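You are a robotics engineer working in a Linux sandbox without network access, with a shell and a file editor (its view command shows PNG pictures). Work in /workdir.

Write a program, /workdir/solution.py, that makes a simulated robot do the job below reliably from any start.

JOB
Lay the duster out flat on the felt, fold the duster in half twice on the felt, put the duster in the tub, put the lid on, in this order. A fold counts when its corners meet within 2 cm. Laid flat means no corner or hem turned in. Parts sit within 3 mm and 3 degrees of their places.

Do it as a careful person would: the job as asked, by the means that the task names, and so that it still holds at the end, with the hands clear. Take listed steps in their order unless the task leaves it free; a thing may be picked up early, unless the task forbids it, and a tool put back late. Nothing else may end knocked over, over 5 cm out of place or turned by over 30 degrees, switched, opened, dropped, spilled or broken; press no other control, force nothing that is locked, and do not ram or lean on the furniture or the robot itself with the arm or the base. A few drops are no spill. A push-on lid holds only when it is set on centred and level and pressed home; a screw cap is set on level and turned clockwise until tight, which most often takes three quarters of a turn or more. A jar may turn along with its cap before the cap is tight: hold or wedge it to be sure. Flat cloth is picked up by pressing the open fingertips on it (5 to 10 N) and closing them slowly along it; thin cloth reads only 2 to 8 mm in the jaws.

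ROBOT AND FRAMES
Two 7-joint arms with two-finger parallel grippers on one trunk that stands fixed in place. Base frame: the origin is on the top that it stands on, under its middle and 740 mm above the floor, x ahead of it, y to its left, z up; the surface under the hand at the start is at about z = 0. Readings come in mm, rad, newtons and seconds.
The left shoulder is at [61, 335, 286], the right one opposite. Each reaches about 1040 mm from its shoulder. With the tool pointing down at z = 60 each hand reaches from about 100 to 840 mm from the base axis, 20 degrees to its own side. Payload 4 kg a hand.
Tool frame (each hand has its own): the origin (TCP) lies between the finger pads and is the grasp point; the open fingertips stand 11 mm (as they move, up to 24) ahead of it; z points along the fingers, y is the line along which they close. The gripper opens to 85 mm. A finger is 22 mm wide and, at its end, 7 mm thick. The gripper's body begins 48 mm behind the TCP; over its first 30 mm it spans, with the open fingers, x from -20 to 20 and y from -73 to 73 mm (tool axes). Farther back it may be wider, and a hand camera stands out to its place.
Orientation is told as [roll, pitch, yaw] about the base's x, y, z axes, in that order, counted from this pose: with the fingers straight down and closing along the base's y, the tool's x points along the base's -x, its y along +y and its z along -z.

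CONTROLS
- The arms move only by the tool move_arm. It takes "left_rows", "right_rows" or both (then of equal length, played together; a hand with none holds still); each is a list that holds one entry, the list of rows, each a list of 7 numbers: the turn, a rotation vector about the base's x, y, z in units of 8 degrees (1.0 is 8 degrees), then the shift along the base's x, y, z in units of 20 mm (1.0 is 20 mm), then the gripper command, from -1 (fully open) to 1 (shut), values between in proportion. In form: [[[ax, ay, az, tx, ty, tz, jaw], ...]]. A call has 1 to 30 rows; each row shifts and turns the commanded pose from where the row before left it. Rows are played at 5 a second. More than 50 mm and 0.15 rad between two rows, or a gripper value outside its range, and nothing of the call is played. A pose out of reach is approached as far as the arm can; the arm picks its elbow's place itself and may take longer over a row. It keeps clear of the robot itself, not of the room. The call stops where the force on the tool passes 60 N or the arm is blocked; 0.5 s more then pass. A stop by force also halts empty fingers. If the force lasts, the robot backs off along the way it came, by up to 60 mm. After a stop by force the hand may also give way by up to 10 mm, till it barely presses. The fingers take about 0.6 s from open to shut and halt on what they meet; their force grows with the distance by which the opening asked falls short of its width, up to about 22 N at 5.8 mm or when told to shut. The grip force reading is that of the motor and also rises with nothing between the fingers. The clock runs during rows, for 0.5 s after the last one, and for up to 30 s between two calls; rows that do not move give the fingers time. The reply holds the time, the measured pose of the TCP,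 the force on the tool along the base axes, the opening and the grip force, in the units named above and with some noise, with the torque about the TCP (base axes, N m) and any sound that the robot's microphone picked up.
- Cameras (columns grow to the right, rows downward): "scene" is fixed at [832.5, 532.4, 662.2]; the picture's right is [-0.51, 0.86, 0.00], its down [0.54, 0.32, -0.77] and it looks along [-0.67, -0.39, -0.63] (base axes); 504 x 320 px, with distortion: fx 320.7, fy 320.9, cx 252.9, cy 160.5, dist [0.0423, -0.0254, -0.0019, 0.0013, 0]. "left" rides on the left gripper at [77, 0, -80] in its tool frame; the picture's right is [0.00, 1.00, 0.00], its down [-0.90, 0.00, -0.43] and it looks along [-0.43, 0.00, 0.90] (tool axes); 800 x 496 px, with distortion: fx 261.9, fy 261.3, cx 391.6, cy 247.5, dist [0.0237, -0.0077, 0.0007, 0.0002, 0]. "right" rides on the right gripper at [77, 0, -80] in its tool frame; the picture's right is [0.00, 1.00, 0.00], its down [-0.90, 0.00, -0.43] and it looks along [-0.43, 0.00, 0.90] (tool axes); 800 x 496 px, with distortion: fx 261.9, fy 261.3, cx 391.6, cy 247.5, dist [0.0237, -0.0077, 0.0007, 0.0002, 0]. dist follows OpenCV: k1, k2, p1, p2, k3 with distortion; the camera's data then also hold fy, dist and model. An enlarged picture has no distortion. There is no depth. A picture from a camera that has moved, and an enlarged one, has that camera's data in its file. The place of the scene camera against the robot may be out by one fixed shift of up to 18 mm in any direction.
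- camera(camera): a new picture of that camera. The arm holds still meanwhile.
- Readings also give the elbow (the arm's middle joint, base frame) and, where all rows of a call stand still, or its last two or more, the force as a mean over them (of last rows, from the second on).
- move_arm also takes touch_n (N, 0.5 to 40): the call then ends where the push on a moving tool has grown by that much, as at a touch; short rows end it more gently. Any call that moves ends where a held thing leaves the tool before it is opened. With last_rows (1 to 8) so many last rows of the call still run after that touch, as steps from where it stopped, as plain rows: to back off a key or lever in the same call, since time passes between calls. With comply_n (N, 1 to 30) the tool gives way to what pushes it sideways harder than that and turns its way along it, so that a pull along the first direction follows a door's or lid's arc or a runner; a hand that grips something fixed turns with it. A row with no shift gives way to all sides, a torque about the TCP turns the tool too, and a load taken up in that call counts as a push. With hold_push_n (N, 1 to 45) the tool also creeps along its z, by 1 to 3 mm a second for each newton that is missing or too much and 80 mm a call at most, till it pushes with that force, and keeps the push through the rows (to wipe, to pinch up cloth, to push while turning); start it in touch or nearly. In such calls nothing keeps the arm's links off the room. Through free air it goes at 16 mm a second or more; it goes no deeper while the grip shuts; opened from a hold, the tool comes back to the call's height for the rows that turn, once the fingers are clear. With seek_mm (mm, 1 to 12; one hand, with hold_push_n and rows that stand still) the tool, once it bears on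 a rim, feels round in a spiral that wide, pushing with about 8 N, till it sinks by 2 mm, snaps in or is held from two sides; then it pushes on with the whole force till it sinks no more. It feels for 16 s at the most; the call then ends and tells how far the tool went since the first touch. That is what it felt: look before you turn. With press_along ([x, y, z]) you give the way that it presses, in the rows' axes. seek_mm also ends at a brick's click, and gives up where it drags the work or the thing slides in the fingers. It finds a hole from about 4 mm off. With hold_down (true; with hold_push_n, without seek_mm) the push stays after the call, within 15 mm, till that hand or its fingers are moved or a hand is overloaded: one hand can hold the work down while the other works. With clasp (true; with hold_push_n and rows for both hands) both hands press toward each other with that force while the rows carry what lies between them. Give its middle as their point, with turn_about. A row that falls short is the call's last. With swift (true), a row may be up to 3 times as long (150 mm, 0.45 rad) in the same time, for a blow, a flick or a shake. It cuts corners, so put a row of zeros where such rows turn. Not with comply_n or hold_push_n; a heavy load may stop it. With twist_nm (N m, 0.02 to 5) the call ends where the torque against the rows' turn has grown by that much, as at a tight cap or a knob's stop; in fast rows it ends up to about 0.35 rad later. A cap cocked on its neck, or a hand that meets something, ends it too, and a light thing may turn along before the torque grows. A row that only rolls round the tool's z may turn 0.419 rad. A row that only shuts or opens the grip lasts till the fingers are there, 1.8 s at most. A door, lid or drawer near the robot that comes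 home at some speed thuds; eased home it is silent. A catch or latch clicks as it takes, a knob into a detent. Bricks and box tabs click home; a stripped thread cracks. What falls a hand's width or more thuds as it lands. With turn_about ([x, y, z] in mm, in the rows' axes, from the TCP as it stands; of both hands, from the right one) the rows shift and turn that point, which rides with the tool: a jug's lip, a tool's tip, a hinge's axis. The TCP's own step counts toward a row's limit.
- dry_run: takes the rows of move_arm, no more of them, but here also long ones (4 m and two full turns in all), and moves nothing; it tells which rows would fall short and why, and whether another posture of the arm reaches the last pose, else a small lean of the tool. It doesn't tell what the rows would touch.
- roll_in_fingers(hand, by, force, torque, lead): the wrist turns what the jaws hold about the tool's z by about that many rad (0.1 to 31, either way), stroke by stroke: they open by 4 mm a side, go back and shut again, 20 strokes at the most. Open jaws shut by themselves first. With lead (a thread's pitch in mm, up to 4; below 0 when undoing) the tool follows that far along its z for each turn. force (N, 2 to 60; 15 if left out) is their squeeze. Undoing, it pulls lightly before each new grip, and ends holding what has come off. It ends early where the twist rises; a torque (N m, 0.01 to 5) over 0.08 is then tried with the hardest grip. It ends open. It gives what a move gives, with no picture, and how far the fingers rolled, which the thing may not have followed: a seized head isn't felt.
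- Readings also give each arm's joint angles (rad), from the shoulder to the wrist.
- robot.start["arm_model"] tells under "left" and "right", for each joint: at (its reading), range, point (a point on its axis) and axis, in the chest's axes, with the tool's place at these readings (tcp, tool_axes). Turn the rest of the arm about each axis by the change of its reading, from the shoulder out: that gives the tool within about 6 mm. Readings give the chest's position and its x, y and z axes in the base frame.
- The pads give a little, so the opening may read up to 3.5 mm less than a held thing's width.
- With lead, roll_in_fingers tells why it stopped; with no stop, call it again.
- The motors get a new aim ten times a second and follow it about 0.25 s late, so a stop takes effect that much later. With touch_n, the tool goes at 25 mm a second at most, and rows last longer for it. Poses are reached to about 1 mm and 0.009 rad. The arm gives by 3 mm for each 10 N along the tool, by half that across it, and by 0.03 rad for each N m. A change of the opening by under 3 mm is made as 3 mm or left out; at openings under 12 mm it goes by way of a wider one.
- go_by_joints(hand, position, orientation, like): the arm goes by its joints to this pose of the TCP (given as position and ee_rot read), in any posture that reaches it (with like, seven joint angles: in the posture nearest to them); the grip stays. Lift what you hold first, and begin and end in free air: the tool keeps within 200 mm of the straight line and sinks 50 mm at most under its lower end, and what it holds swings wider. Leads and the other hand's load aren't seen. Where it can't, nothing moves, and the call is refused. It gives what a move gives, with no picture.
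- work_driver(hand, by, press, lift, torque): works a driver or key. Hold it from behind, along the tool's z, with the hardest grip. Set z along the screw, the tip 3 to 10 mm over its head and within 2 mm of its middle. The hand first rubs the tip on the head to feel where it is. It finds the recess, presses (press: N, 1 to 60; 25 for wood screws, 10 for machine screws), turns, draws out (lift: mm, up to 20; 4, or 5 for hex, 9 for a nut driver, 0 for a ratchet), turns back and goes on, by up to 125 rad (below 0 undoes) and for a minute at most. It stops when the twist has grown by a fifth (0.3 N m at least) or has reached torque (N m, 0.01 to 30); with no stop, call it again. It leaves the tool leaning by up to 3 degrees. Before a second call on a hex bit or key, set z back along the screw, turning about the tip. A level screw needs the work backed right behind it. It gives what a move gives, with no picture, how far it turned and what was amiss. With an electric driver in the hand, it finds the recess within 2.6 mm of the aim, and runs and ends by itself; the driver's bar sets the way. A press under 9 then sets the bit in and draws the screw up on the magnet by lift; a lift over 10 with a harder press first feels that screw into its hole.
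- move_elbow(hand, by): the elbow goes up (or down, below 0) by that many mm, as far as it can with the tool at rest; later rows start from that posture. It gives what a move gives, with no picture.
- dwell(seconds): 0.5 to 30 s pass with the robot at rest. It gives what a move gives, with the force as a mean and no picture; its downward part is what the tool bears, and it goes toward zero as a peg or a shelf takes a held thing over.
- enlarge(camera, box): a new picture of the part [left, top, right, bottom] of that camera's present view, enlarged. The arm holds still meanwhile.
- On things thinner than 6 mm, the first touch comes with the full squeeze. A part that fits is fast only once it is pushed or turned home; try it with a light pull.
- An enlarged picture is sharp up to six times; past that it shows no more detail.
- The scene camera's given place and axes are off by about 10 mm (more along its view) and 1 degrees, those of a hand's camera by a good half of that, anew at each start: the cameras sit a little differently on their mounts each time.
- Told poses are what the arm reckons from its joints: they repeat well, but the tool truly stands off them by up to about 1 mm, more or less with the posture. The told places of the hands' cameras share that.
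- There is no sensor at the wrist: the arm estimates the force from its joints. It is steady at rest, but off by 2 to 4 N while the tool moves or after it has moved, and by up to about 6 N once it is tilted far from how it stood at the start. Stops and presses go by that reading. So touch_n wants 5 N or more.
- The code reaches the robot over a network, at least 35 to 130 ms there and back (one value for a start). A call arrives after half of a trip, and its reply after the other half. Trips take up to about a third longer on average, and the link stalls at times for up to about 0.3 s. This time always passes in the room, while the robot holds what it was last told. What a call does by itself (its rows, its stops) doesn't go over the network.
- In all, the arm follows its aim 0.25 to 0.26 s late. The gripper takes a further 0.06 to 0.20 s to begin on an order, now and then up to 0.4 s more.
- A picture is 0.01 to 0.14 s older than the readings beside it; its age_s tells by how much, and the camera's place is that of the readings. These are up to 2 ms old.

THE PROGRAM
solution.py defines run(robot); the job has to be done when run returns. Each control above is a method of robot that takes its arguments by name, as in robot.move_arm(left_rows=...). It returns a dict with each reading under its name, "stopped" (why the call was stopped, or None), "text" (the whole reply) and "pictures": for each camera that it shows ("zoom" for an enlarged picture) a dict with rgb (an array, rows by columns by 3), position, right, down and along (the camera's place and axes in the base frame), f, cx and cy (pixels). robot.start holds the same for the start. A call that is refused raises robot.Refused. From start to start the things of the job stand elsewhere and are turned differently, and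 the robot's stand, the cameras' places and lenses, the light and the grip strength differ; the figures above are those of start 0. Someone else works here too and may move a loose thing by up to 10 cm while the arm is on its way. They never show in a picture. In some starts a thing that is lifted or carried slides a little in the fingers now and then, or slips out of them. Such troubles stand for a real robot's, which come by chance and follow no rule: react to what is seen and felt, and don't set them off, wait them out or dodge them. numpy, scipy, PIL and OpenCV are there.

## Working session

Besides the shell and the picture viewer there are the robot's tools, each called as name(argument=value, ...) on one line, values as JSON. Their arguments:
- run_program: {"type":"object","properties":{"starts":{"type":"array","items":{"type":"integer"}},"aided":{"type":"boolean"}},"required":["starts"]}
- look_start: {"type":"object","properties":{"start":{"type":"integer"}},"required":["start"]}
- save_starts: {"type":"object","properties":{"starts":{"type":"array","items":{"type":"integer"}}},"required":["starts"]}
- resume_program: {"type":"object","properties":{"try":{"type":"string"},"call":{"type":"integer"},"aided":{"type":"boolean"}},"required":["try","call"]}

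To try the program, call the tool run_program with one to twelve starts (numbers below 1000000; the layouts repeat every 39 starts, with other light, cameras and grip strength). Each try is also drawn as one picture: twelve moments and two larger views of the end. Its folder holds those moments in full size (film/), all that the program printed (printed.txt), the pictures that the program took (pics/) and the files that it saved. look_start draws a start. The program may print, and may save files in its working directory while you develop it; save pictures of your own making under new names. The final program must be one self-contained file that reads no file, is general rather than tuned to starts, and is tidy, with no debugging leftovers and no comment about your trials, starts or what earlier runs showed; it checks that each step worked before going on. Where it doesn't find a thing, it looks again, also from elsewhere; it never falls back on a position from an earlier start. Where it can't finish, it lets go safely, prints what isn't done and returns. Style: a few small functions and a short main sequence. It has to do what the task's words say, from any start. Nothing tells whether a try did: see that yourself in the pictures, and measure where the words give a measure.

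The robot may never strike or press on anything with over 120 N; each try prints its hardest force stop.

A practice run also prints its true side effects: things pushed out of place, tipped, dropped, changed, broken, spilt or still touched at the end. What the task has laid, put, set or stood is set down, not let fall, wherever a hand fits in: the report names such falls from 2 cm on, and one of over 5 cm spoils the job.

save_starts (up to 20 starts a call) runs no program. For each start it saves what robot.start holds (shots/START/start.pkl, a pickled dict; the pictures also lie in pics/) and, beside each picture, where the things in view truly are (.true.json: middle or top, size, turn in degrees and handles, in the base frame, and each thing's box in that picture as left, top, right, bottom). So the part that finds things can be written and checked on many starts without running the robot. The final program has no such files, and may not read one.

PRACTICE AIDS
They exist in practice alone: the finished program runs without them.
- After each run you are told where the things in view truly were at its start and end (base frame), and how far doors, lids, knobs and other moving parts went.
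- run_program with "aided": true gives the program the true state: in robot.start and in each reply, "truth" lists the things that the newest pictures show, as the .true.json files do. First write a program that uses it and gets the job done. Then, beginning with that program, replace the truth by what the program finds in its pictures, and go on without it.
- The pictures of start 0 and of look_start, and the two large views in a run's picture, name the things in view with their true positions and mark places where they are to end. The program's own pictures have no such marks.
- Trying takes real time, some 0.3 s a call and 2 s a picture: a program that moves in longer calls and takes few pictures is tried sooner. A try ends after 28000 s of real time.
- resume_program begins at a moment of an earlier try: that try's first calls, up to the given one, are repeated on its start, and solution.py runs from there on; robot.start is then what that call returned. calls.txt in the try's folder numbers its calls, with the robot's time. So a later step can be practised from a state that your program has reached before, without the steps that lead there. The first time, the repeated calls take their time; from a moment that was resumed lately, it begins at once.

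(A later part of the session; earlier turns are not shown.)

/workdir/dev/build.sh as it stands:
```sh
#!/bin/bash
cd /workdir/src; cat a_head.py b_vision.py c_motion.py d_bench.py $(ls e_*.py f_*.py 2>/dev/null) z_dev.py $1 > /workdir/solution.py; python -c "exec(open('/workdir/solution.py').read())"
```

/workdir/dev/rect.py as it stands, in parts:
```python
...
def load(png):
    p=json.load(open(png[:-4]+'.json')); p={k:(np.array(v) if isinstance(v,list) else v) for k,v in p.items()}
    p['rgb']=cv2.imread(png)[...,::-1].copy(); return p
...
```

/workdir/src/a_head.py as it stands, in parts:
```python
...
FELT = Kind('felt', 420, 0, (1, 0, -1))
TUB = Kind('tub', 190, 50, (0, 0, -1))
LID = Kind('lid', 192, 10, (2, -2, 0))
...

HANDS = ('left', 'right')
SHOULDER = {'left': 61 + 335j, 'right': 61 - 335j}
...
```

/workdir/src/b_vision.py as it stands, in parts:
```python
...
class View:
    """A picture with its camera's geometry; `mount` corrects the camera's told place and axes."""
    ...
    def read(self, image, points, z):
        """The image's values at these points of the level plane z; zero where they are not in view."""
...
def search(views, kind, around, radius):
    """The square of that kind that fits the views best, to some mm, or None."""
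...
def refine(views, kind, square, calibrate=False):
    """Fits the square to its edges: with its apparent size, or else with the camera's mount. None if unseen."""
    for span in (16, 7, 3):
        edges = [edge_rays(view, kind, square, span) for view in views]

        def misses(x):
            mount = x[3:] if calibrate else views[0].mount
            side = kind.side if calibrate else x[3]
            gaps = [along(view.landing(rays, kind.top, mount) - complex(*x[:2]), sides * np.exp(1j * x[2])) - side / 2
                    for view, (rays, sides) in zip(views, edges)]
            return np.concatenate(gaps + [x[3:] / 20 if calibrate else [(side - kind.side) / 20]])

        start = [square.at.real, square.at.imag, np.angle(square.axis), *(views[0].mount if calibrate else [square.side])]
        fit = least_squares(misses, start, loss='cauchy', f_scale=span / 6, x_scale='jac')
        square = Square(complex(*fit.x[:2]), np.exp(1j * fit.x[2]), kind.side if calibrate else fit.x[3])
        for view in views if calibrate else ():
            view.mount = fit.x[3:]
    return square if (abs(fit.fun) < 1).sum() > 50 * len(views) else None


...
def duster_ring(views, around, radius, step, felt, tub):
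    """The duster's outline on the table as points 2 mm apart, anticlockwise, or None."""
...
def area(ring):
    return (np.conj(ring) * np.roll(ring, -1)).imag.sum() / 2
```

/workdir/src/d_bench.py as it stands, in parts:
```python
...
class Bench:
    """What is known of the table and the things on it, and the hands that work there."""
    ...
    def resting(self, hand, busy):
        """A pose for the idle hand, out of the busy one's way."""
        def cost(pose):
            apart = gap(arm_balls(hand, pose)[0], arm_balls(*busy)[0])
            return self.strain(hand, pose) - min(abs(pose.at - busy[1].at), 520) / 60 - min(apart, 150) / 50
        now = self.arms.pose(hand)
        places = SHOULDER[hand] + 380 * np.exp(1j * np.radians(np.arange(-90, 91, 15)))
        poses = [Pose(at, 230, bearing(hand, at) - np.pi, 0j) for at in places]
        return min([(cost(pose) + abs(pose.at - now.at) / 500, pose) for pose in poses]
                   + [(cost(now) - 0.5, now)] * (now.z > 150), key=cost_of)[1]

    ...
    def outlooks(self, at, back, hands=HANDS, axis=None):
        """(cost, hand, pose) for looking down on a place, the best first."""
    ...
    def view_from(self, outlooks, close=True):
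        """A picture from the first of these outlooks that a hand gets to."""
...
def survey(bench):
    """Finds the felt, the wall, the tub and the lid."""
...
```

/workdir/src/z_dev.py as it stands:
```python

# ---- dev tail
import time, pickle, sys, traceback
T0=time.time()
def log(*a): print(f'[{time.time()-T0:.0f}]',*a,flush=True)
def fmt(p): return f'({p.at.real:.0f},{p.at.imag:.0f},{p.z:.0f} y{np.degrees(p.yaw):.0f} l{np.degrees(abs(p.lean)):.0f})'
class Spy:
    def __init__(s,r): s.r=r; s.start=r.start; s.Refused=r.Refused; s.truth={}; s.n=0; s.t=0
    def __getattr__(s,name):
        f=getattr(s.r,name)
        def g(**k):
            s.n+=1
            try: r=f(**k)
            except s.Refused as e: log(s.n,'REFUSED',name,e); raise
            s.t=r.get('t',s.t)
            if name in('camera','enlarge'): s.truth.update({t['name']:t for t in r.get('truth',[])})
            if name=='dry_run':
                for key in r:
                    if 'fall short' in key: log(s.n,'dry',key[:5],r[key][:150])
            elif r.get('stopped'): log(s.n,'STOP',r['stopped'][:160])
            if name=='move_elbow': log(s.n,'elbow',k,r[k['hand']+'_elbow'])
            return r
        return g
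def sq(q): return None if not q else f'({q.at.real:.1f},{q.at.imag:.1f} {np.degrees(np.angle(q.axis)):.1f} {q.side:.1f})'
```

```bash
cd /workdir; sed -i 's/\[(cost(now) - 0.5, now)\] \* (now.z > 150)/[(cost(now) - 0.5, now)] * int(now.z > 150)/; s/other = HANDS\[hand == .left.\]/other = OTHER[hand]/' src/d_bench.py; sed -i "s/^HANDS = ('left', 'right')/HANDS = ('left', 'right')\nOTHER = {'left': 'right', 'right': 'left'}/" src/a_head.py
cat >> src/z_dev.py <<'E'
def run(robot):
    spy=Spy(robot); b=Bench(spy)
    try: test(spy,b)
    except Exception as e:
        log('EXC',repr(e),[(f.name,f.lineno) for f in traceback.extract_tb(e.__traceback__)][1:])
    log('end t',spy.t,'calls',spy.n)
E
cat > dev/r1.py <<'E'
def test(spy,b):
    survey(b)
    log('t',spy.t,'mount',{h:m.round(1) for h,m in b.mounts.items()},'felt',sq(b.felt),'tub',sq(b.tub),'lid',sq(b.lid),'wall',np.round(b.wall,2))
    o=b.outlooks(b.duster,250); log([(round(c,1),h,fmt(p)) for c,h,p in o[:2]])
    v=b.view_from(o); ring=duster_ring([v],b.duster,300,1.5,b.felt,b.tub); log('duster',np.round(b.duster),np.round(ring.mean()),round(area(ring)))
E
dev/build.sh ../dev/r1.py; cat dev/t1.py; ls shots | head -50; ls shots/0 shots/0/pics
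```

```text
import pickle,json,time
exec(open('/workdir/src/a_head.py').read()+open('/workdir/src/b_vision.py').read())
for s in range(40):
    st=pickle.load(open(f'/workdir/shots/{s}/start.pkl','rb')); T={t['name']:t for t in json.load(open(f'/workdir/shots/{s}/pics/000_scene.true.json'))['things']}
    t0=time.time(); views=[View(p) for p in st['pictures'].values()]
    felt=search(views,FELT,300,700); lid=search(views,LID,felt.at,600); tub=search(views,TUB,felt.at,450)
    def err(q,t): 
        if q is None: return 'None'
        c=t.get('top',t.get('centre')); return f"{abs(q.at-complex(*c[:2])):4.0f} {(np.degrees(np.angle(q.axis))-t['yaw']+45)%90-45:4.0f}"
    back,dist=find_wall(views,felt); ring=duster_ring(views,felt.at,650,4,felt,tub)
    print(s,'felt',err(felt,T['felt']),'lid',err(lid,T['tub lid']),'tub',err(tub,T['tub']),'wall',round(np.degrees(np.angle(back))-T['felt']['yaw']),round(dist),'duster',None if ring is None else (round(abs(ring.mean()-complex(*T['duster']['centre'][:2]))),round(area(ring))),round(time.time()-t0,2))
0
1
10
11
12
13
14
15
16
17
18
19
2
20
21
22
23
24
25
26
27
28
29
3
30
31
32
33
34
35
36
37
38
39
4
5
6
7
8
9
shots/0:
pics
start.pkl

shots/0/pics:
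000_left.json
000_left.png
000_left.true.json
000_right.json
000_right.png
000_right.true.json
000_scene.json
000_scene.png
000_scene.true.json
```

```bash
cd /workdir; cat shots/2/pics/000_scene.true.json | head -c 1500; echo; python - <<'E'
import pickle
st=pickle.load(open('/workdir/shots/2/start.pkl','rb'))
for k,v in st.items():
    if k=='pictures':
        for c,p in v.items(): print(c,{a:(b if a!='rgb' else b.shape) for a,b in p.items()})
    elif k not in('arm_model','text'): print(k,v)
E
```

```text
{"time_s": 0.0, "things": [{"name": "duster", "centre": [199.0, 77.0, 17.0], "corners": [[311.0, 62.0, 5.0], [222.0, 160.0, 8.0], [70.0, 111.0, 2.0], [261.0, -10.0, 6.0]], "top_z": 63.0, "own_corners": [[311.0, 62.0, 5.0], [261.0, -10.0, 6.0], [125.0, 131.0, 1.0], [252.0, 153.0, 4.0]], "lies_open": 0.29, "box": [133, 149, 183, 195]}, {"name": "felt", "top": [474.0, 276.0, 0.0], "size": [420.0, 420.0], "yaw": 45.0}, {"name": "duster tub", "top": [768.0, 477.0, 4.0], "size": [184.0, 184.0], "yaw": 46.0}, {"name": "tub", "centre": [768.0, 477.0, 25.0], "size": [190.0, 190.0, 50.0], "yaw": 46.0, "tilt": 0, "foot_top_z": [0.0, 50.0], "box": [328, 191, 403, 259]}, {"name": "tub lid", "centre": [545.0, 630.0, 17.0], "size": [192.0, 192.0, 34.0], "yaw": -54.0, "tilt": 0, "foot_top_z": [0.0, 34.0], "box": [314, 146, 381, 193]}]}
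stopped None
t 0.0
left_position [432.4, 517.1, 296.3]
left_ee_rot [0.0, 0.0, 0.0]
left_contact_force [0.0, 0.0, 0.0]
left_ft_torque [0.0, 0.0, 0.0]
left_opening 85.1
left_gripper_force 0.1
left_joint angles [-0.01, 0.298, 0.616, 1.587, -0.176, 1.312, -2.491]
left_elbow [186.9, 337.9, 686.9]
right_position [371.3, 63.7, 329.6]
right_ee_rot [0.0, -0.002, 0.0]
right_contact_force [0.0, 0.0, 0.0]
right_ft_torque [0.0, 0.0, 0.0]
right_opening 85.1
right_gripper_force 0.0
right_joint angles [0.927, 0.461, 0.047, 1.183, -0.019, 1.494, 2.258]
right_elbow [176.9, -182.9, 661.9]
chest position [0.0, -0.1, 285.8]
chest axes [[1.0, 0.0, 0.0], [0.0, 1.0, 0.0], [0.0, 0.0, 1.0]]
scene {'position': array([1292.4, -260.4,  914.4]), 'right': array([0.5665, 0.8241, 0.    ]), 'down': array([ 0.516 , -0.3547, -0.7797]), 'along': array([-0.6425,  0.4417, -0.6262]), 'f': 422.0, 'cx': 252.9, 'cy': 160.5, 'fy': 422.3, 'dist': array([ 0.0423, -0.0254, -0.0019,  0.0013,  0.    ]), 'model': 'radial', 'age_s': 0.128, 'rgb': (320, 504, 3)}
right {'position': array([292.9,  63.5, 408.2]), 'right': array([-0.001 ,  1.    ,  0.0014]), 'down': array([9.017e-01, 3.000e-04, 4.323e-01]), 'along': array([ 0.4323,  0.0017, -0.9017]), 'f': 261.9, 'cx': 391.6, 'cy': 247.5, 'fy': 261.3, 'dist': array([ 0.0237, -0.0077,  0.0007,  0.0002,  0.    ]), 'model': 'radial', 'age_s': 0.12, 'rgb': (496, 800, 3)}
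left {'position': array([354.8, 516.6, 376.7]), 'right': array([-0.0013,  1.    ,  0.0011]), 'down': array([9.028e-01, 6.000e-04, 4.301e-01]), 'along': array([ 0.4301,  0.0015, -0.9028]), 'f': 261.9, 'cx': 391.6, 'cy': 247.5, 'fy': 261.3, 'dist': array([ 0.0237, -0.0077,  0.0007,  0.0002,  0.    ]), 'model': 'radial', 'age_s': 0.13, 'rgb': (496, 800, 3)}
```

run_program(starts=[0,1,4,8,9,32])

```text
start 0: the program ran to its end; ended at 25 s after 24 calls; force stops 0; side effects: none; picture: runs/022_start0/film.png
truly, at the start (base frame, mm): duster middle [-9.0, -154.0, 16.0], its own corners [[81.0, -175.0, 1.0], [29.0, -241.0, 6.0], [-81.0, -88.0, 1.0], [52.0, -79.0, 4.0]], 28% lying open; felt top [262.0, 64.0, 0.0], turned 45.0 degrees; duster tub top [531.0, 183.0, 4.0], turned 128.0 degrees; tub middle [531.0, 183.0, 25.0], turned 128.0 degrees; tub lid middle [313.0, 358.0, 17.0], turned 27.0 degrees
truly, at the end (base frame, mm): duster middle [-9.0, -154.0, 16.0], its own corners [[81.0, -175.0, 1.0], [29.0, -241.0, 6.0], [-81.0, -88.0, 1.0], [52.0, -79.0, 4.0]], 28% lying open; felt top [262.0, 64.0, 0.0], turned 45.0 degrees; duster tub top [531.0, 183.0, 4.0], turned 128.0 degrees; tub middle [531.0, 183.0, 25.0], turned 128.0 degrees; tub lid middle [313.0, 358.0, 17.0], turned 27.0 degrees
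[36] t 20.1 mount {'right': array([  8.2,   2.2,  -7.2,  -1.9,  32.4, -80.2])} felt (260.5,63.5 40.2 420.0) tub (532.0,180.7 33.2 189.6) lid (314.5,355.8 22.0 191.8) wall [ -0.65+0.76j 540.  +0.j  ]
[36] [(np.float64(2.6), 'right', '(-37,-123,247 y-140 l9)'), (np.float64(2.7), 'right', '(-73,-157,247 y-50 l9)')]
[38] 19 dry right row 7, 8, 9 (row 7: the arm would meet the robot's body; short by 55.0 mm and 0.07 rad; another posture of the arm reaches the last pose)
[39] 20 dry right row 7, 8 (row 7: the arm would meet the robot's body; short by 89.0 mm and 0.07 rad; another posture of the arm reaches the last pose)
[40] 21 dry right row 7, 8, 9 (row 7: the arm would meet the robot's body; short by 45.0 mm and 0.052 rad; another posture of the arm reaches the last pose)
[47] duster (-45-146j) (-16-156j) 21989
[47] end t 25.2 calls 24

start 1: the program ran to its end; ended at 32 s after 22 calls; force stops 0; side effects: none; picture: runs/022_start1/film.png
truly, at the start (base frame, mm): duster middle [-148.0, 120.0, 18.0], its own corners [[-137.0, 37.0, 1.0], [-218.0, 61.0, 6.0], [-107.0, 194.0, 1.0], [-67.0, 81.0, 1.0]], 27% lying open; felt top [134.0, -191.0, 0.0], turned -45.0 degrees; duster tub top [278.0, -461.0, 4.0], turned 129.0 degrees; tub middle [278.0, -461.0, 25.0], turned 129.0 degrees; tub lid middle [447.0, -245.0, 17.0], turned -117.0 degrees
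truly, at the end (base frame, mm): duster middle [-148.0, 120.0, 18.0], its own corners [[-137.0, 37.0, 1.0], [-218.0, 61.0, 6.0], [-107.0, 194.0, 1.0], [-67.0, 81.0, 1.0]], 27% lying open; felt top [134.0, -191.0, 0.0], turned -45.0 degrees; duster tub top [278.0, -461.0, 4.0], turned 129.0 degrees; tub middle [278.0, -461.0, 25.0], turned 129.0 degrees; tub lid middle [447.0, -245.0, 17.0], turned -117.0 degrees
[44] t 26.2 mount {'right': array([ -2.5,  -0.9,   1.8,   7.3, -12.9,   7.8])} felt (134.6,-190.4 45.6 420.0) tub (277.1,-461.1 39.6 189.7) lid (447.0,-244.5 63.7 191.9) wall [  0.7+0.71j 540. +0.j  ]
[44] [(np.float64(1.5), 'right', '(-110,104,247 y-44 l9)'), (np.float64(2.2), 'right', '(-105,143,247 y46 l9)')]
[53] duster (-152+133j) (-142+115j) 22399
[53] end t 31.6 calls 22

start 4: the program ran to its end; ended at 28 s after 23 calls; force stops 0; side effects: none; picture: runs/022_start4/film.png
truly, at the start (base frame, mm): duster middle [242.0, 443.0, 17.0], its own corners [[169.0, 367.0, 1.0], [146.0, 443.0, 6.0], [339.0, 484.0, 1.0], [297.0, 372.0, 1.0]], 26% lying open; felt top [160.0, 70.0, 0.0], turned -90.0 degrees; duster tub top [64.0, -166.0, 4.0], turned 90.0 degrees; tub middle [64.0, -166.0, 25.0], turned 90.0 degrees; tub lid middle [413.0, -197.0, 17.0], turned 152.0 degrees
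truly, at the end (base frame, mm): duster middle [242.0, 443.0, 17.0], its own corners [[169.0, 367.0, 1.0], [146.0, 443.0, 6.0], [339.0, 484.0, 1.0], [297.0, 372.0, 1.0]], 26% lying open; felt top [160.0, 70.0, 0.0], turned -90.0 degrees; duster tub top [64.0, -166.0, 4.0], turned 90.0 degrees; tub middle [64.0, -166.0, 25.0], turned 90.0 degrees; tub lid middle [413.0, -197.0, 17.0], turned 152.0 degrees
[30] 15 elbow {'hand': 'left', 'by': 150} [114.2, 153.2, 664.0]
[37] 19 elbow {'hand': 'right', 'by': 150} [136.1, -415.1, 690.7]
[39] t 22.7 mount {'left': array([-2.5,  4. ,  6.5, -6.9,  2. , -2. ])} felt (159.0,69.4 -0.0 420.0) tub (63.5,-166.2 0.3 189.9) lid (412.1,-197.3 61.7 191.8) wall [  1.-0.j 540.+0.j]
[39] [(np.float64(1.7), 'left', '(286,423,247 y-90 l9)'), (np.float64(2.4), 'left', '(286,452,247 y-270 l9)')]
[46] duster (253+456j) (244+434j) 21029
[46] end t 28.2 calls 23

start 8: the program ran to its end; ended at 26 s after 21 calls; force stops 0; side effects: none; picture: runs/022_start8/film.png
truly, at the start (base frame, mm): duster middle [253.0, -220.0, 16.0], its own corners [[282.0, -286.0, 1.0], [217.0, -311.0, 17.0], [247.0, -143.0, 1.0], [325.0, -231.0, 2.0]], 26% lying open; felt top [417.0, -474.0, 0.0], turned -45.0 degrees; duster tub top [603.0, -748.0, 4.0], turned 51.0 degrees; tub middle [603.0, -748.0, 25.0], turned 51.0 degrees; tub lid middle [782.0, -469.0, 17.0], turned -114.0 degrees
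truly, at the end (base frame, mm): duster middle [253.0, -220.0, 16.0], its own corners [[282.0, -286.0, 1.0], [217.0, -311.0, 17.0], [247.0, -143.0, 1.0], [325.0, -231.0, 2.0]], 26% lying open; felt top [417.0, -474.0, 0.0], turned -45.0 degrees; duster tub top [603.0, -748.0, 4.0], turned 51.0 degrees; tub middle [603.0, -748.0, 25.0], turned 51.0 degrees; tub lid middle [782.0, -469.0, 17.0], turned -114.0 degrees
[36] t 19.7 mount {'right': array([  3.7,   2.4, -10.2,   3.4,   0.1,  -1.3])} felt (417.6,-472.2 44.7 420.0) tub (603.6,-747.9 50.6 189.8) lid (781.7,-469.2 66.0 191.9) wall [  0.71+0.7j 540.  +0.j ]
[36] [(np.float64(1.3), 'right', '(274,-228,247 y-45 l9)'), (np.float64(2.2), 'right', '(254,-228,247 y-135 l9)')]
[43] duster (232-200j) (258-212j) 21376
[43] end t 25.8 calls 21

start 9: the program ran to its end; ended at 29 s after 22 calls; force stops 0; side effects: none; picture: runs/022_start9/film.png
truly, at the start (base frame, mm): duster middle [-87.0, -156.0, 17.0], its own corners [[17.0, -188.0, 2.0], [-40.0, -250.0, 10.0], [-147.0, -93.0, 1.0], [-55.0, -49.0, 1.0]], 29% lying open; felt top [262.0, 64.0, 0.0], turned 45.0 degrees; duster tub top [584.0, 226.0, 4.0], turned 48.0 degrees; tub middle [584.0, 226.0, 25.0], turned 48.0 degrees; tub lid middle [325.0, 392.0, 17.0], turned 85.0 degrees
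truly, at the end (base frame, mm): duster middle [-87.0, -156.0, 17.0], its own corners [[17.0, -188.0, 2.0], [-40.0, -250.0, 10.0], [-147.0, -93.0, 1.0], [-55.0, -49.0, 1.0]], 29% lying open; felt top [262.0, 64.0, 0.0], turned 45.0 degrees; duster tub top [584.0, 226.0, 4.0], turned 48.0 degrees; tub middle [584.0, 226.0, 25.0], turned 48.0 degrees; tub lid middle [325.0, 392.0, 17.0], turned 85.0 degrees
[14] 6 elbow {'hand': 'left', 'by': 150} [130.9, 337.0, 701.0]
[41] t 22.6 mount {'left': array([ 1.5, -6.3,  1.7,  3.2, -1.4,  2.6])} felt (261.4,64.1 45.5 420.0) tub (583.1,225.7 48.1 189.2) lid (324.2,391.6 85.3 191.6) wall [ -0.71+0.7j 540.  +0.j ]
[41] [(np.float64(2.4), 'right', '(-111,-148,250 y-134 l0)'), (np.float64(2.6), 'left', '(-91,-127,250 y-314 l0)')]
[49] duster (-101-138j) (-90-149j) 23087
[49] end t 28.5 calls 22

start 32: the program ran to its end; ended at 28 s after 22 calls; force stops 0; side effects: none; picture: runs/022_start32/film.png
truly, at the start (base frame, mm): duster middle [-76.0, -179.0, 16.0], its own corners [[3.0, -145.0, 1.0], [17.0, -221.0, 4.0], [-172.0, -174.0, 1.0], [-141.0, -130.0, 1.0]], 26% lying open; felt top [262.0, 64.0, 0.0], turned 45.0 degrees; duster tub top [471.0, 169.0, 4.0], turned 176.0 degrees; tub middle [471.0, 169.0, 25.0], turned 176.0 degrees; tub lid middle [291.0, 409.0, 17.0], turned -156.0 degrees
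truly, at the end (base frame, mm): duster middle [-76.0, -179.0, 16.0], its own corners [[3.0, -145.0, 1.0], [17.0, -221.0, 4.0], [-172.0, -174.0, 1.0], [-141.0, -130.0, 1.0]], 26% lying open; felt top [262.0, 64.0, 0.0], turned 45.0 degrees; duster tub top [471.0, 169.0, 4.0], turned 176.0 degrees; tub middle [471.0, 169.0, 25.0], turned 176.0 degrees; tub lid middle [291.0, 409.0, 17.0], turned -156.0 degrees
[14] 6 elbow {'hand': 'right', 'by': 150} [173.8, -299.8, 690.0]
[38] t 21.7 mount {'left': array([ 1.6, -2.9, -1.9,  1.9,  2.7,  2.6])} felt (261.3,62.5 45.1 420.0) tub (470.1,167.9 86.1 190.3) lid (290.0,407.2 24.0 191.9) wall [ -0.71+0.71j 540.  +0.j  ]
[38] [(np.float64(1.8), 'left', '(-80,-163,250 y-225 l0)'), (np.float64(2.0), 'left', '(-60,-163,250 y-315 l0)')]
[45] duster (-70-173j) (-79-179j) 21520
[45] end t 27.4 calls 22
```

```bash
cd /workdir; ls runs/022_start0/pics; cat runs/022_start0/calls.txt | head -30; cat dev/mont.py; cat runs/022_start0/pics/$(ls runs/022_start0/pics | grep json | tail -1)
```

```text
000_left.json
000_left.png
000_right.json
000_right.png
000_scene.json
000_scene.png
001_scene.json
001_scene.png
002_left.json
002_left.png
003_right.json
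003_right.png
007_right.json
007_right.png
010_right.json
010_right.png
014_right.json
014_right.png
017_zoom.json
017_zoom.png
021_zoom.json
021_zoom.png
028_zoom.json
028_zoom.png
1 0.1 s camera
2 0.2 s camera
3 0.4 s camera
4 0.8 s dry_run
5 5.4 s move_arm
6 5.5 s camera
7 5.7 s dry_run
8 9.0 s move_arm
9 9.1 s camera
10 9.2 s dry_run
11 12.9 s move_arm
12 12.9 s camera
13 13.3 s dry_run
14 16.7 s move_arm
15 16.8 s enlarge
16 17.2 s dry_run
17 20.1 s move_arm
18 20.1 s enlarge
19 20.5 s dry_run
20 20.6 s dry_run
21 20.7 s dry_run
22 20.7 s dry_run
23 25.2 s move_arm
24 25.3 s enlarge
import sys,glob,cv2,numpy as np
d=sys.argv[1]; pat=sys.argv[2] if len(sys.argv)>2 else 'x*.png'; cols=int(sys.argv[3]) if len(sys.argv)>3 else 3
import os
if not os.path.isdir(d): d=sorted(glob.glob(f'/workdir/runs/{d}*'))[-1]
fs=sorted(glob.glob(d+'/'+pat)); W=int(sys.argv[4]) if len(sys.argv)>4 else 520; H=int(W*0.68); ims=[]
for f in fs:
    im=cv2.imread(f); k=min(W/im.shape[1],H/im.shape[0]); im=cv2.resize(im,None,fx=k,fy=k,interpolation=cv2.INTER_AREA)
    o=np.zeros((H,W,3),np.uint8); o[:im.shape[0],:im.shape[1]]=im[:H,:W]; cv2.putText(o,os.path.basename(f)[:-4],(3,H-5),0,0.4,(0,255,255),1); ims.append(o)
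while len(ims)%cols: ims.append(np.zeros((H,W,3),np.uint8))
cv2.imwrite('/workdir/view/m.png',np.vstack([np.hstack(ims[i:i+cols]) for i in range(0,len(ims),cols)]))
{"position": [28.5, -60.0, 338.0], "right": [0.6474, -0.7605, 0.0507], "down": [-0.6508, -0.517, 0.556], "along": [-0.3967, -0.3929, -0.8297], "f": 409.4, "cx": 387.3, "cy": 382.7, "age_s": 0.094}
```

```bash
cd /workdir; python dev/mont.py runs/022_start0 'pics/0[012][0147]_[rz]*.png' 3 520
```

```text
(no output)
```

View /workdir/view/m.png

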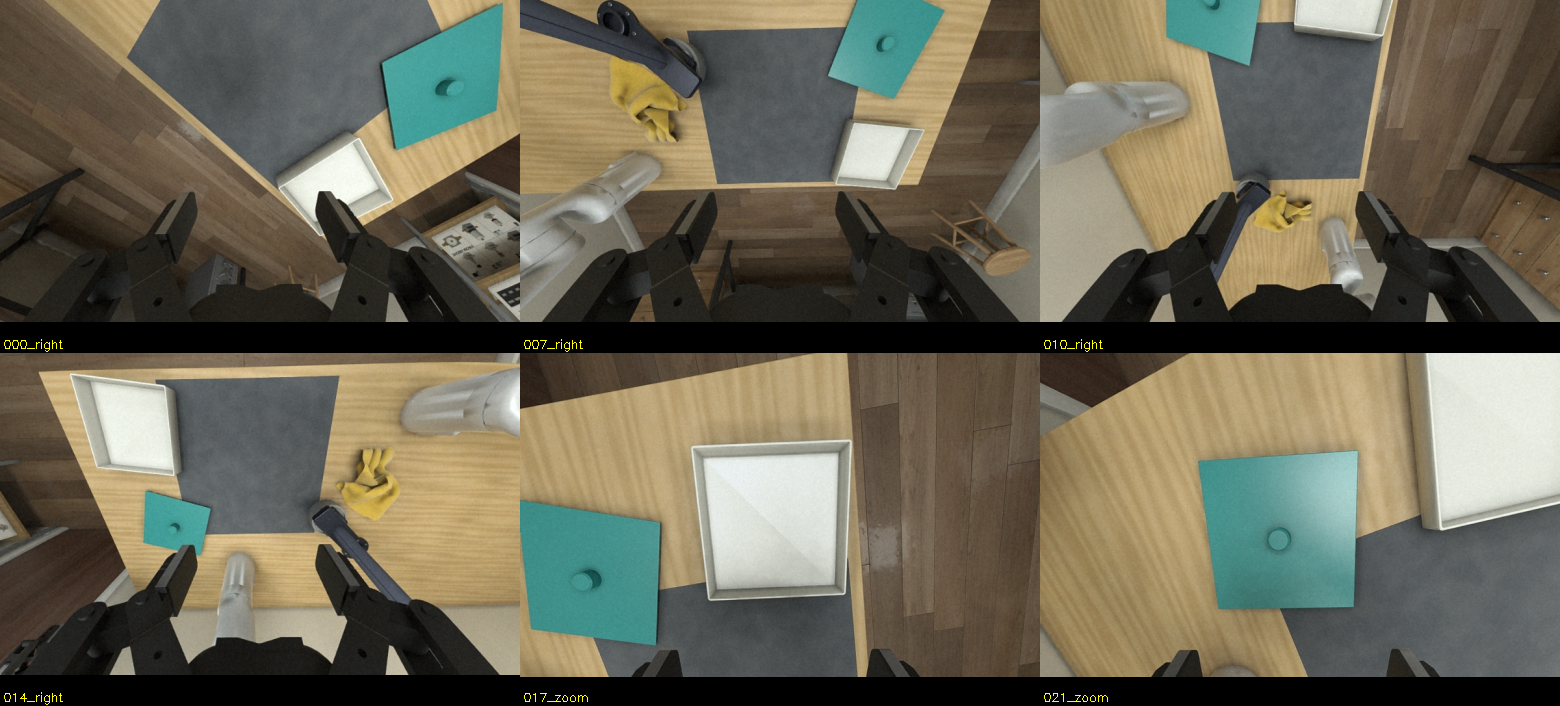

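```bash
cd /workdir; sed -n '/def slide/,$p' dev/x.py | head -70; ls runs/020*; sed -n '/^def run/,$p' runs/020*/solution.py 2>/dev/null | head -70
```

```text
def slide(b,shift,w,force=6,pre=3,post=2,dw=4.5):
    """close/open while each hand shifts by shift[h]"""
    hs=list(shift); n=int(max(1,max(abs(b.w[h]-w) for h in hs)//dw)); rows={}
    for h in hs:
        ws=np.linspace(b.w[h],w,n+1)[1:]; z=lambda i,x:[0,0,0,0.006*(-1)**i,0,0,1-2*x/85]
        rows[h+'_rows']=[[z(i,b.w[h]) for i in range(pre)]+[[0,0,0,*(np.array(shift[h])/20/n+[1e-3,0,0]),1-2*x/85] for x in ws]+[z(i,w) for i in range(post)]]; b.w[h]=w
    b.last=b.r.move_arm(**rows,**({'hold_push_n':force} if force else {})); b.report(hs,'slide')
calls.txt
film
film.png
pics
printed.txt
solution.py
x01_s.pkl
x02_apinched.pkl
x02_apinched.png
x03_ahang.pkl
x03_ahang.png
x04_alaid.pkl
x04_alaid.png
x05_atop.pkl
x05_atop.png
x06_bpinched.pkl
x06_bpinched.png
x07_bhang.pkl
x07_bhang.png
x08_blaid.pkl
x08_blaid.png
x09_btop.pkl
x09_btop.png
x10_cpinched.pkl
x10_cpinched.png
x11_chang.pkl
x11_chang.png
x12_claid.pkl
x12_claid.png
x13_ctop.pkl
x13_ctop.png
def run(robot):
    b=B(robot)
    b.pic('scene','s'); C=b.corners()*[1,1,0]
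    lay(b,C[0],C[1],-1,'a')
    C=b.corners()*[1,1,0]
    lay(b,C[3],C[2],1,'b')
    C=b.corners()*[1,1,0]
    lay(b,C[0],C[1],-1,'c',k=0,w=40,foot=6)
```

```bash
cd /workdir; sed -n '/^def lay/,/^def run/p' runs/020*/solution.py; sed -n '/def touch/,/^    def /p;/def down/,/^    def /p' dev/x.py; sed -n '/^def run/,$p' runs/015*/solution.py | head -50
```

```text
def lay(b,A,Bc,sg,tag,w=38,foot=8,k=45):
    e=unit(A-Bc); n=np.cross(UP,e); n*=np.sign(n@(F-A))
    inw={'left':-e,'right':e}; D={h:unit(inw[h]+n) for h in inw}; K={'left':A,'right':Bc}
    X={h:inw[h]*np.sin(np.radians(k))+n*np.cos(np.radians(k)) for h in inw}
    G={h:K[h]+D[h]*(foot+w/2) if k else K[h]+n*(foot+w/2)+inw[h]*13 for h in inw}
    Y={h:pick_yaw(h,G[h],ang(X[h])+90) for h in G}
    b.path({h:[(G[h]+UP*200,None,w)] for h in G})
    for h in G: yaw_to(b,h,Y[h])
    P={h:G[h]+UP*tip(w) for h in G}
    b.path({h:[(P[h]+UP*60,tool(Y[h]),w),(P[h]+UP*20,None,None),(P[h]+UP*3,None,None)] for h in G})
    slide(b,{h:X[h]*(w/2-2) for h in G},0)
    b.pic('scene',tag+'pinched',F+[22,-28,0],420)
    P={h:b.pose(h)[0] for h in G}; half=np.linalg.norm(P['left']-P['right'])/2+3; z0=P['left'][2]
    at=lambda h,v,z:F+U*(-30+half*(1 if h=='left' else -1))+V*v*sg+UP*(z+z0)
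    wpt=lambda h,v,z:(at(h,v,z),reach(h,at(h,v,z),Y[h]),None)
    b.path({h:[wpt(h,0,180),wpt(h,-190,320)] for h in G},step=35)
    b.pic('scene',tag+'hang',F+[22,-28,150]-V*sg*190,520)
    b.path({h:[wpt(h,-190,280),wpt(h,-110,245),wpt(h,100,30),wpt(h,125,14),wpt(h,115,2)] for h in G},step=25)
    b.pic('scene',tag+'laid',F+[22,-28,0],420)
    slide(b,{h:-X[h]*(w/2+6) for h in G},w+6,5)
    b.path({h:[(b.pose(h)[0]+UP*200,None,None)] for h in G})
    b.go('right',[330,-100,250])
    top(b,tag+'top',c=F[:2]-20,yaw=-135); print(square_err(b.corners(),290))
def run(robot):
def run(robot):
    b=B(robot)
    b.pic('scene','s'); C=b.corners()*[1,1,0]; c=C.mean(0)
    Mr=(C[1]+C[2])/2; Ml=(C[3]+C[0])/2; u=unit(Ml-Mr); d=np.cross(UP,u)
    G={'left':Ml-u*16,'right':Mr+u*16}
    Y={'left':ang(u)+180,'right':ang(u)}   # camera outward
    for h in G:
        print(h,Y[h],ang(G[h]-SH[h]))
    Y={h:pick_yaw(h,G[h],ang(u)) for h in G}; print(Y)
    b.path({h:[(G[h]+UP*200,None,50)] for h in G})
    for h in G: yaw_to(b,h,Y[h])
    pinch2(b,{h:(G[h],tool(Y[h])) for h in G},w=50)
    b.pic('scene','pinched',c+[22,-28,0],420)
    P={h:b.pose(h)[0] for h in G}
    b.path({h:[(P[h]+UP*80,None,None),(P[h]+UP*190-d*90,None,None)] for h in G},step=25)
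    b.pic('scene','hang',c+[22,-28,80]-d*90,420)
    b.path({h:[(P[h]+UP*150-d*90,None,None),(P[h]+UP*110-d*10,None,None),(P[h]+UP*20+d*80,None,None),(P[h]+UP*3+d*100,None,None)] for h in G},step=20)
    b.pic('scene','laid',c+[22,-28,0],420)
    slow(b,list(G),40,0)
    b.path({h:[(P[h]+UP*200+d*100,None,None)] for h in G})
    b.pic('scene','free',c+[22,-28,0],420)
    b.go('right',[330,-100,250])
    top(b,'top',c=(474,276)); C=b.corners(); print('meet',np.linalg.norm(C[0]-C[3]),np.linalg.norm(C[1]-C[2]),b.truth)
```

```bash
cd /workdir; python - <<'E'
import re
p='src/b_vision.py'; s=open(p).read()
s=s.replace("""            return np.concatenate(gaps + [x[3:] / 20 if calibrate else [(side - kind.side) / 20]])
""","""            softened = np.arcsinh(np.concatenate(gaps) * 9 / span) * span / 9
            return np.r_[softened, x[3:] / 8 if calibrate else (side - kind.side) / 20]
""").replace("fit = least_squares(misses, start, loss='cauchy', f_scale=span / 6, x_scale='jac')","fit = least_squares(misses, start, x_scale='jac')").replace("(abs(fit.fun) < 1).sum()","(abs(fit.fun) < 0.6).sum()")
open(p,'w').write(s)
E
cat > dev/lib.py <<'E'
import pickle,json,time,glob,os,sys
exec(''.join(open(f).read() for f in sorted(glob.glob('/workdir/src/[a-f]_*.py'))))
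def loadpic(f):
    p=json.load(open(f[:-4]+'.json')); p['rgb']=cv2.imread(f)[...,::-1].copy(); return p
def sq(q): return None if not q else f'({q.at.real:.1f},{q.at.imag:.1f} {np.degrees(np.angle(q.axis)):.1f} {q.side:.1f})'
E
cat > dev/t2.py <<'E'
exec(open('/workdir/dev/lib.py').read())
for s in (0,1,4,8,9,32):
    d=f'/workdir/runs/022_start{s}/pics/'; fs=sorted(glob.glob(d+'*_left.png')+glob.glob(d+'*_right.png'))[4:]; zs=sorted(glob.glob(d+'*zoom.png'))
    T={t['name']:t for t in json.load(open(f'/workdir/shots/{s}/pics/000_scene.true.json'))['things']}
    views=[View(loadpic(f)) for f in fs]; c=complex(*T['felt']['top'][:2])
    f0=search(views,FELT,c+10,120); f=refine(views,FELT,f0,True); print(s,len(fs),sq(f0),sq(f),T['felt']['top'],T['felt']['yaw'],views[0].mount.round(1))
    for z,k,n in zip(zs,(TUB,LID),('tub','tub lid')):
        v=View(loadpic(z),views[0].mount); c=complex(*T[n]['centre'][:2]); q=refine([v],k,search([v],k,c,130)); print('   ',n,np.round(q.at-c,1),round((np.degrees(np.angle(q.axis))-T[n]['yaw']+45)%90-45,1),round(q.side,1))
E
python dev/t2.py
```

```text
0 3 (259.2,68.0 46.0 420.0) (260.1,64.5 45.1 420.0) [262.0, 64.0, 0.0] 45.0 [ 0.1  2.  -7.3 -2.2 -3.3 -3.1]
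    tub (-0.5+0.5j) 0.0 189.6
    tub lid (-0.1-0.7j) -0.2 191.7
1 3 (135.5,-191.1 46.0 420.0) (134.8,-190.3 45.1 420.0) [134.0, -191.0, 0.0] -45.0 [-1.2 -0.6  1.8  6.6 -8.5  0.7]
    tub (-0.7-0.5j) 0.1 189.8
    tub lid (0.4+0.2j) 0.2 192.0
4 3 (158.0,70.0 0.0 420.0) (159.0,69.4 0.1 420.0) [160.0, 70.0, 0.0] -90.0 [-2.5  3.6  6.4 -6.3  1.3 -0. ]
    tub (-0.3-0.2j) 0.4 189.9
    tub lid (-0.8-0.3j) -0.2 191.8
8 3 (422.8,-469.7 44.0 420.0) (417.6,-472.2 44.8 420.0) [417.0, -474.0, 0.0] -45.0 [  3.5   2.5 -10.2   3.3  -0.5  -0.2]
    tub (0.6+0.1j) -0.3 189.9
    tub lid (-0.3-0.1j) 0.1 191.9
9 3 (259.2,68.0 46.0 420.0) (261.4,64.1 45.4 420.0) [262.0, 64.0, 0.0] 45.0 [ 1.8 -6.2  1.7  2.9 -0.3  0.6]
    tub (-0.9-0.4j) -0.0 189.2
    tub lid (-0.7-0.5j) 0.1 191.6
32 3 (263.5,63.9 46.0 420.0) (261.3,62.5 45.0 420.0) [262.0, 64.0, 0.0] 45.0 [ 0.8 -2.9 -1.9  1.9  1.7  1.2]
    tub (-0.6-1.1j) 0.1 190.2
    tub lid (-0.7-1.7j) -0.0 191.8
```

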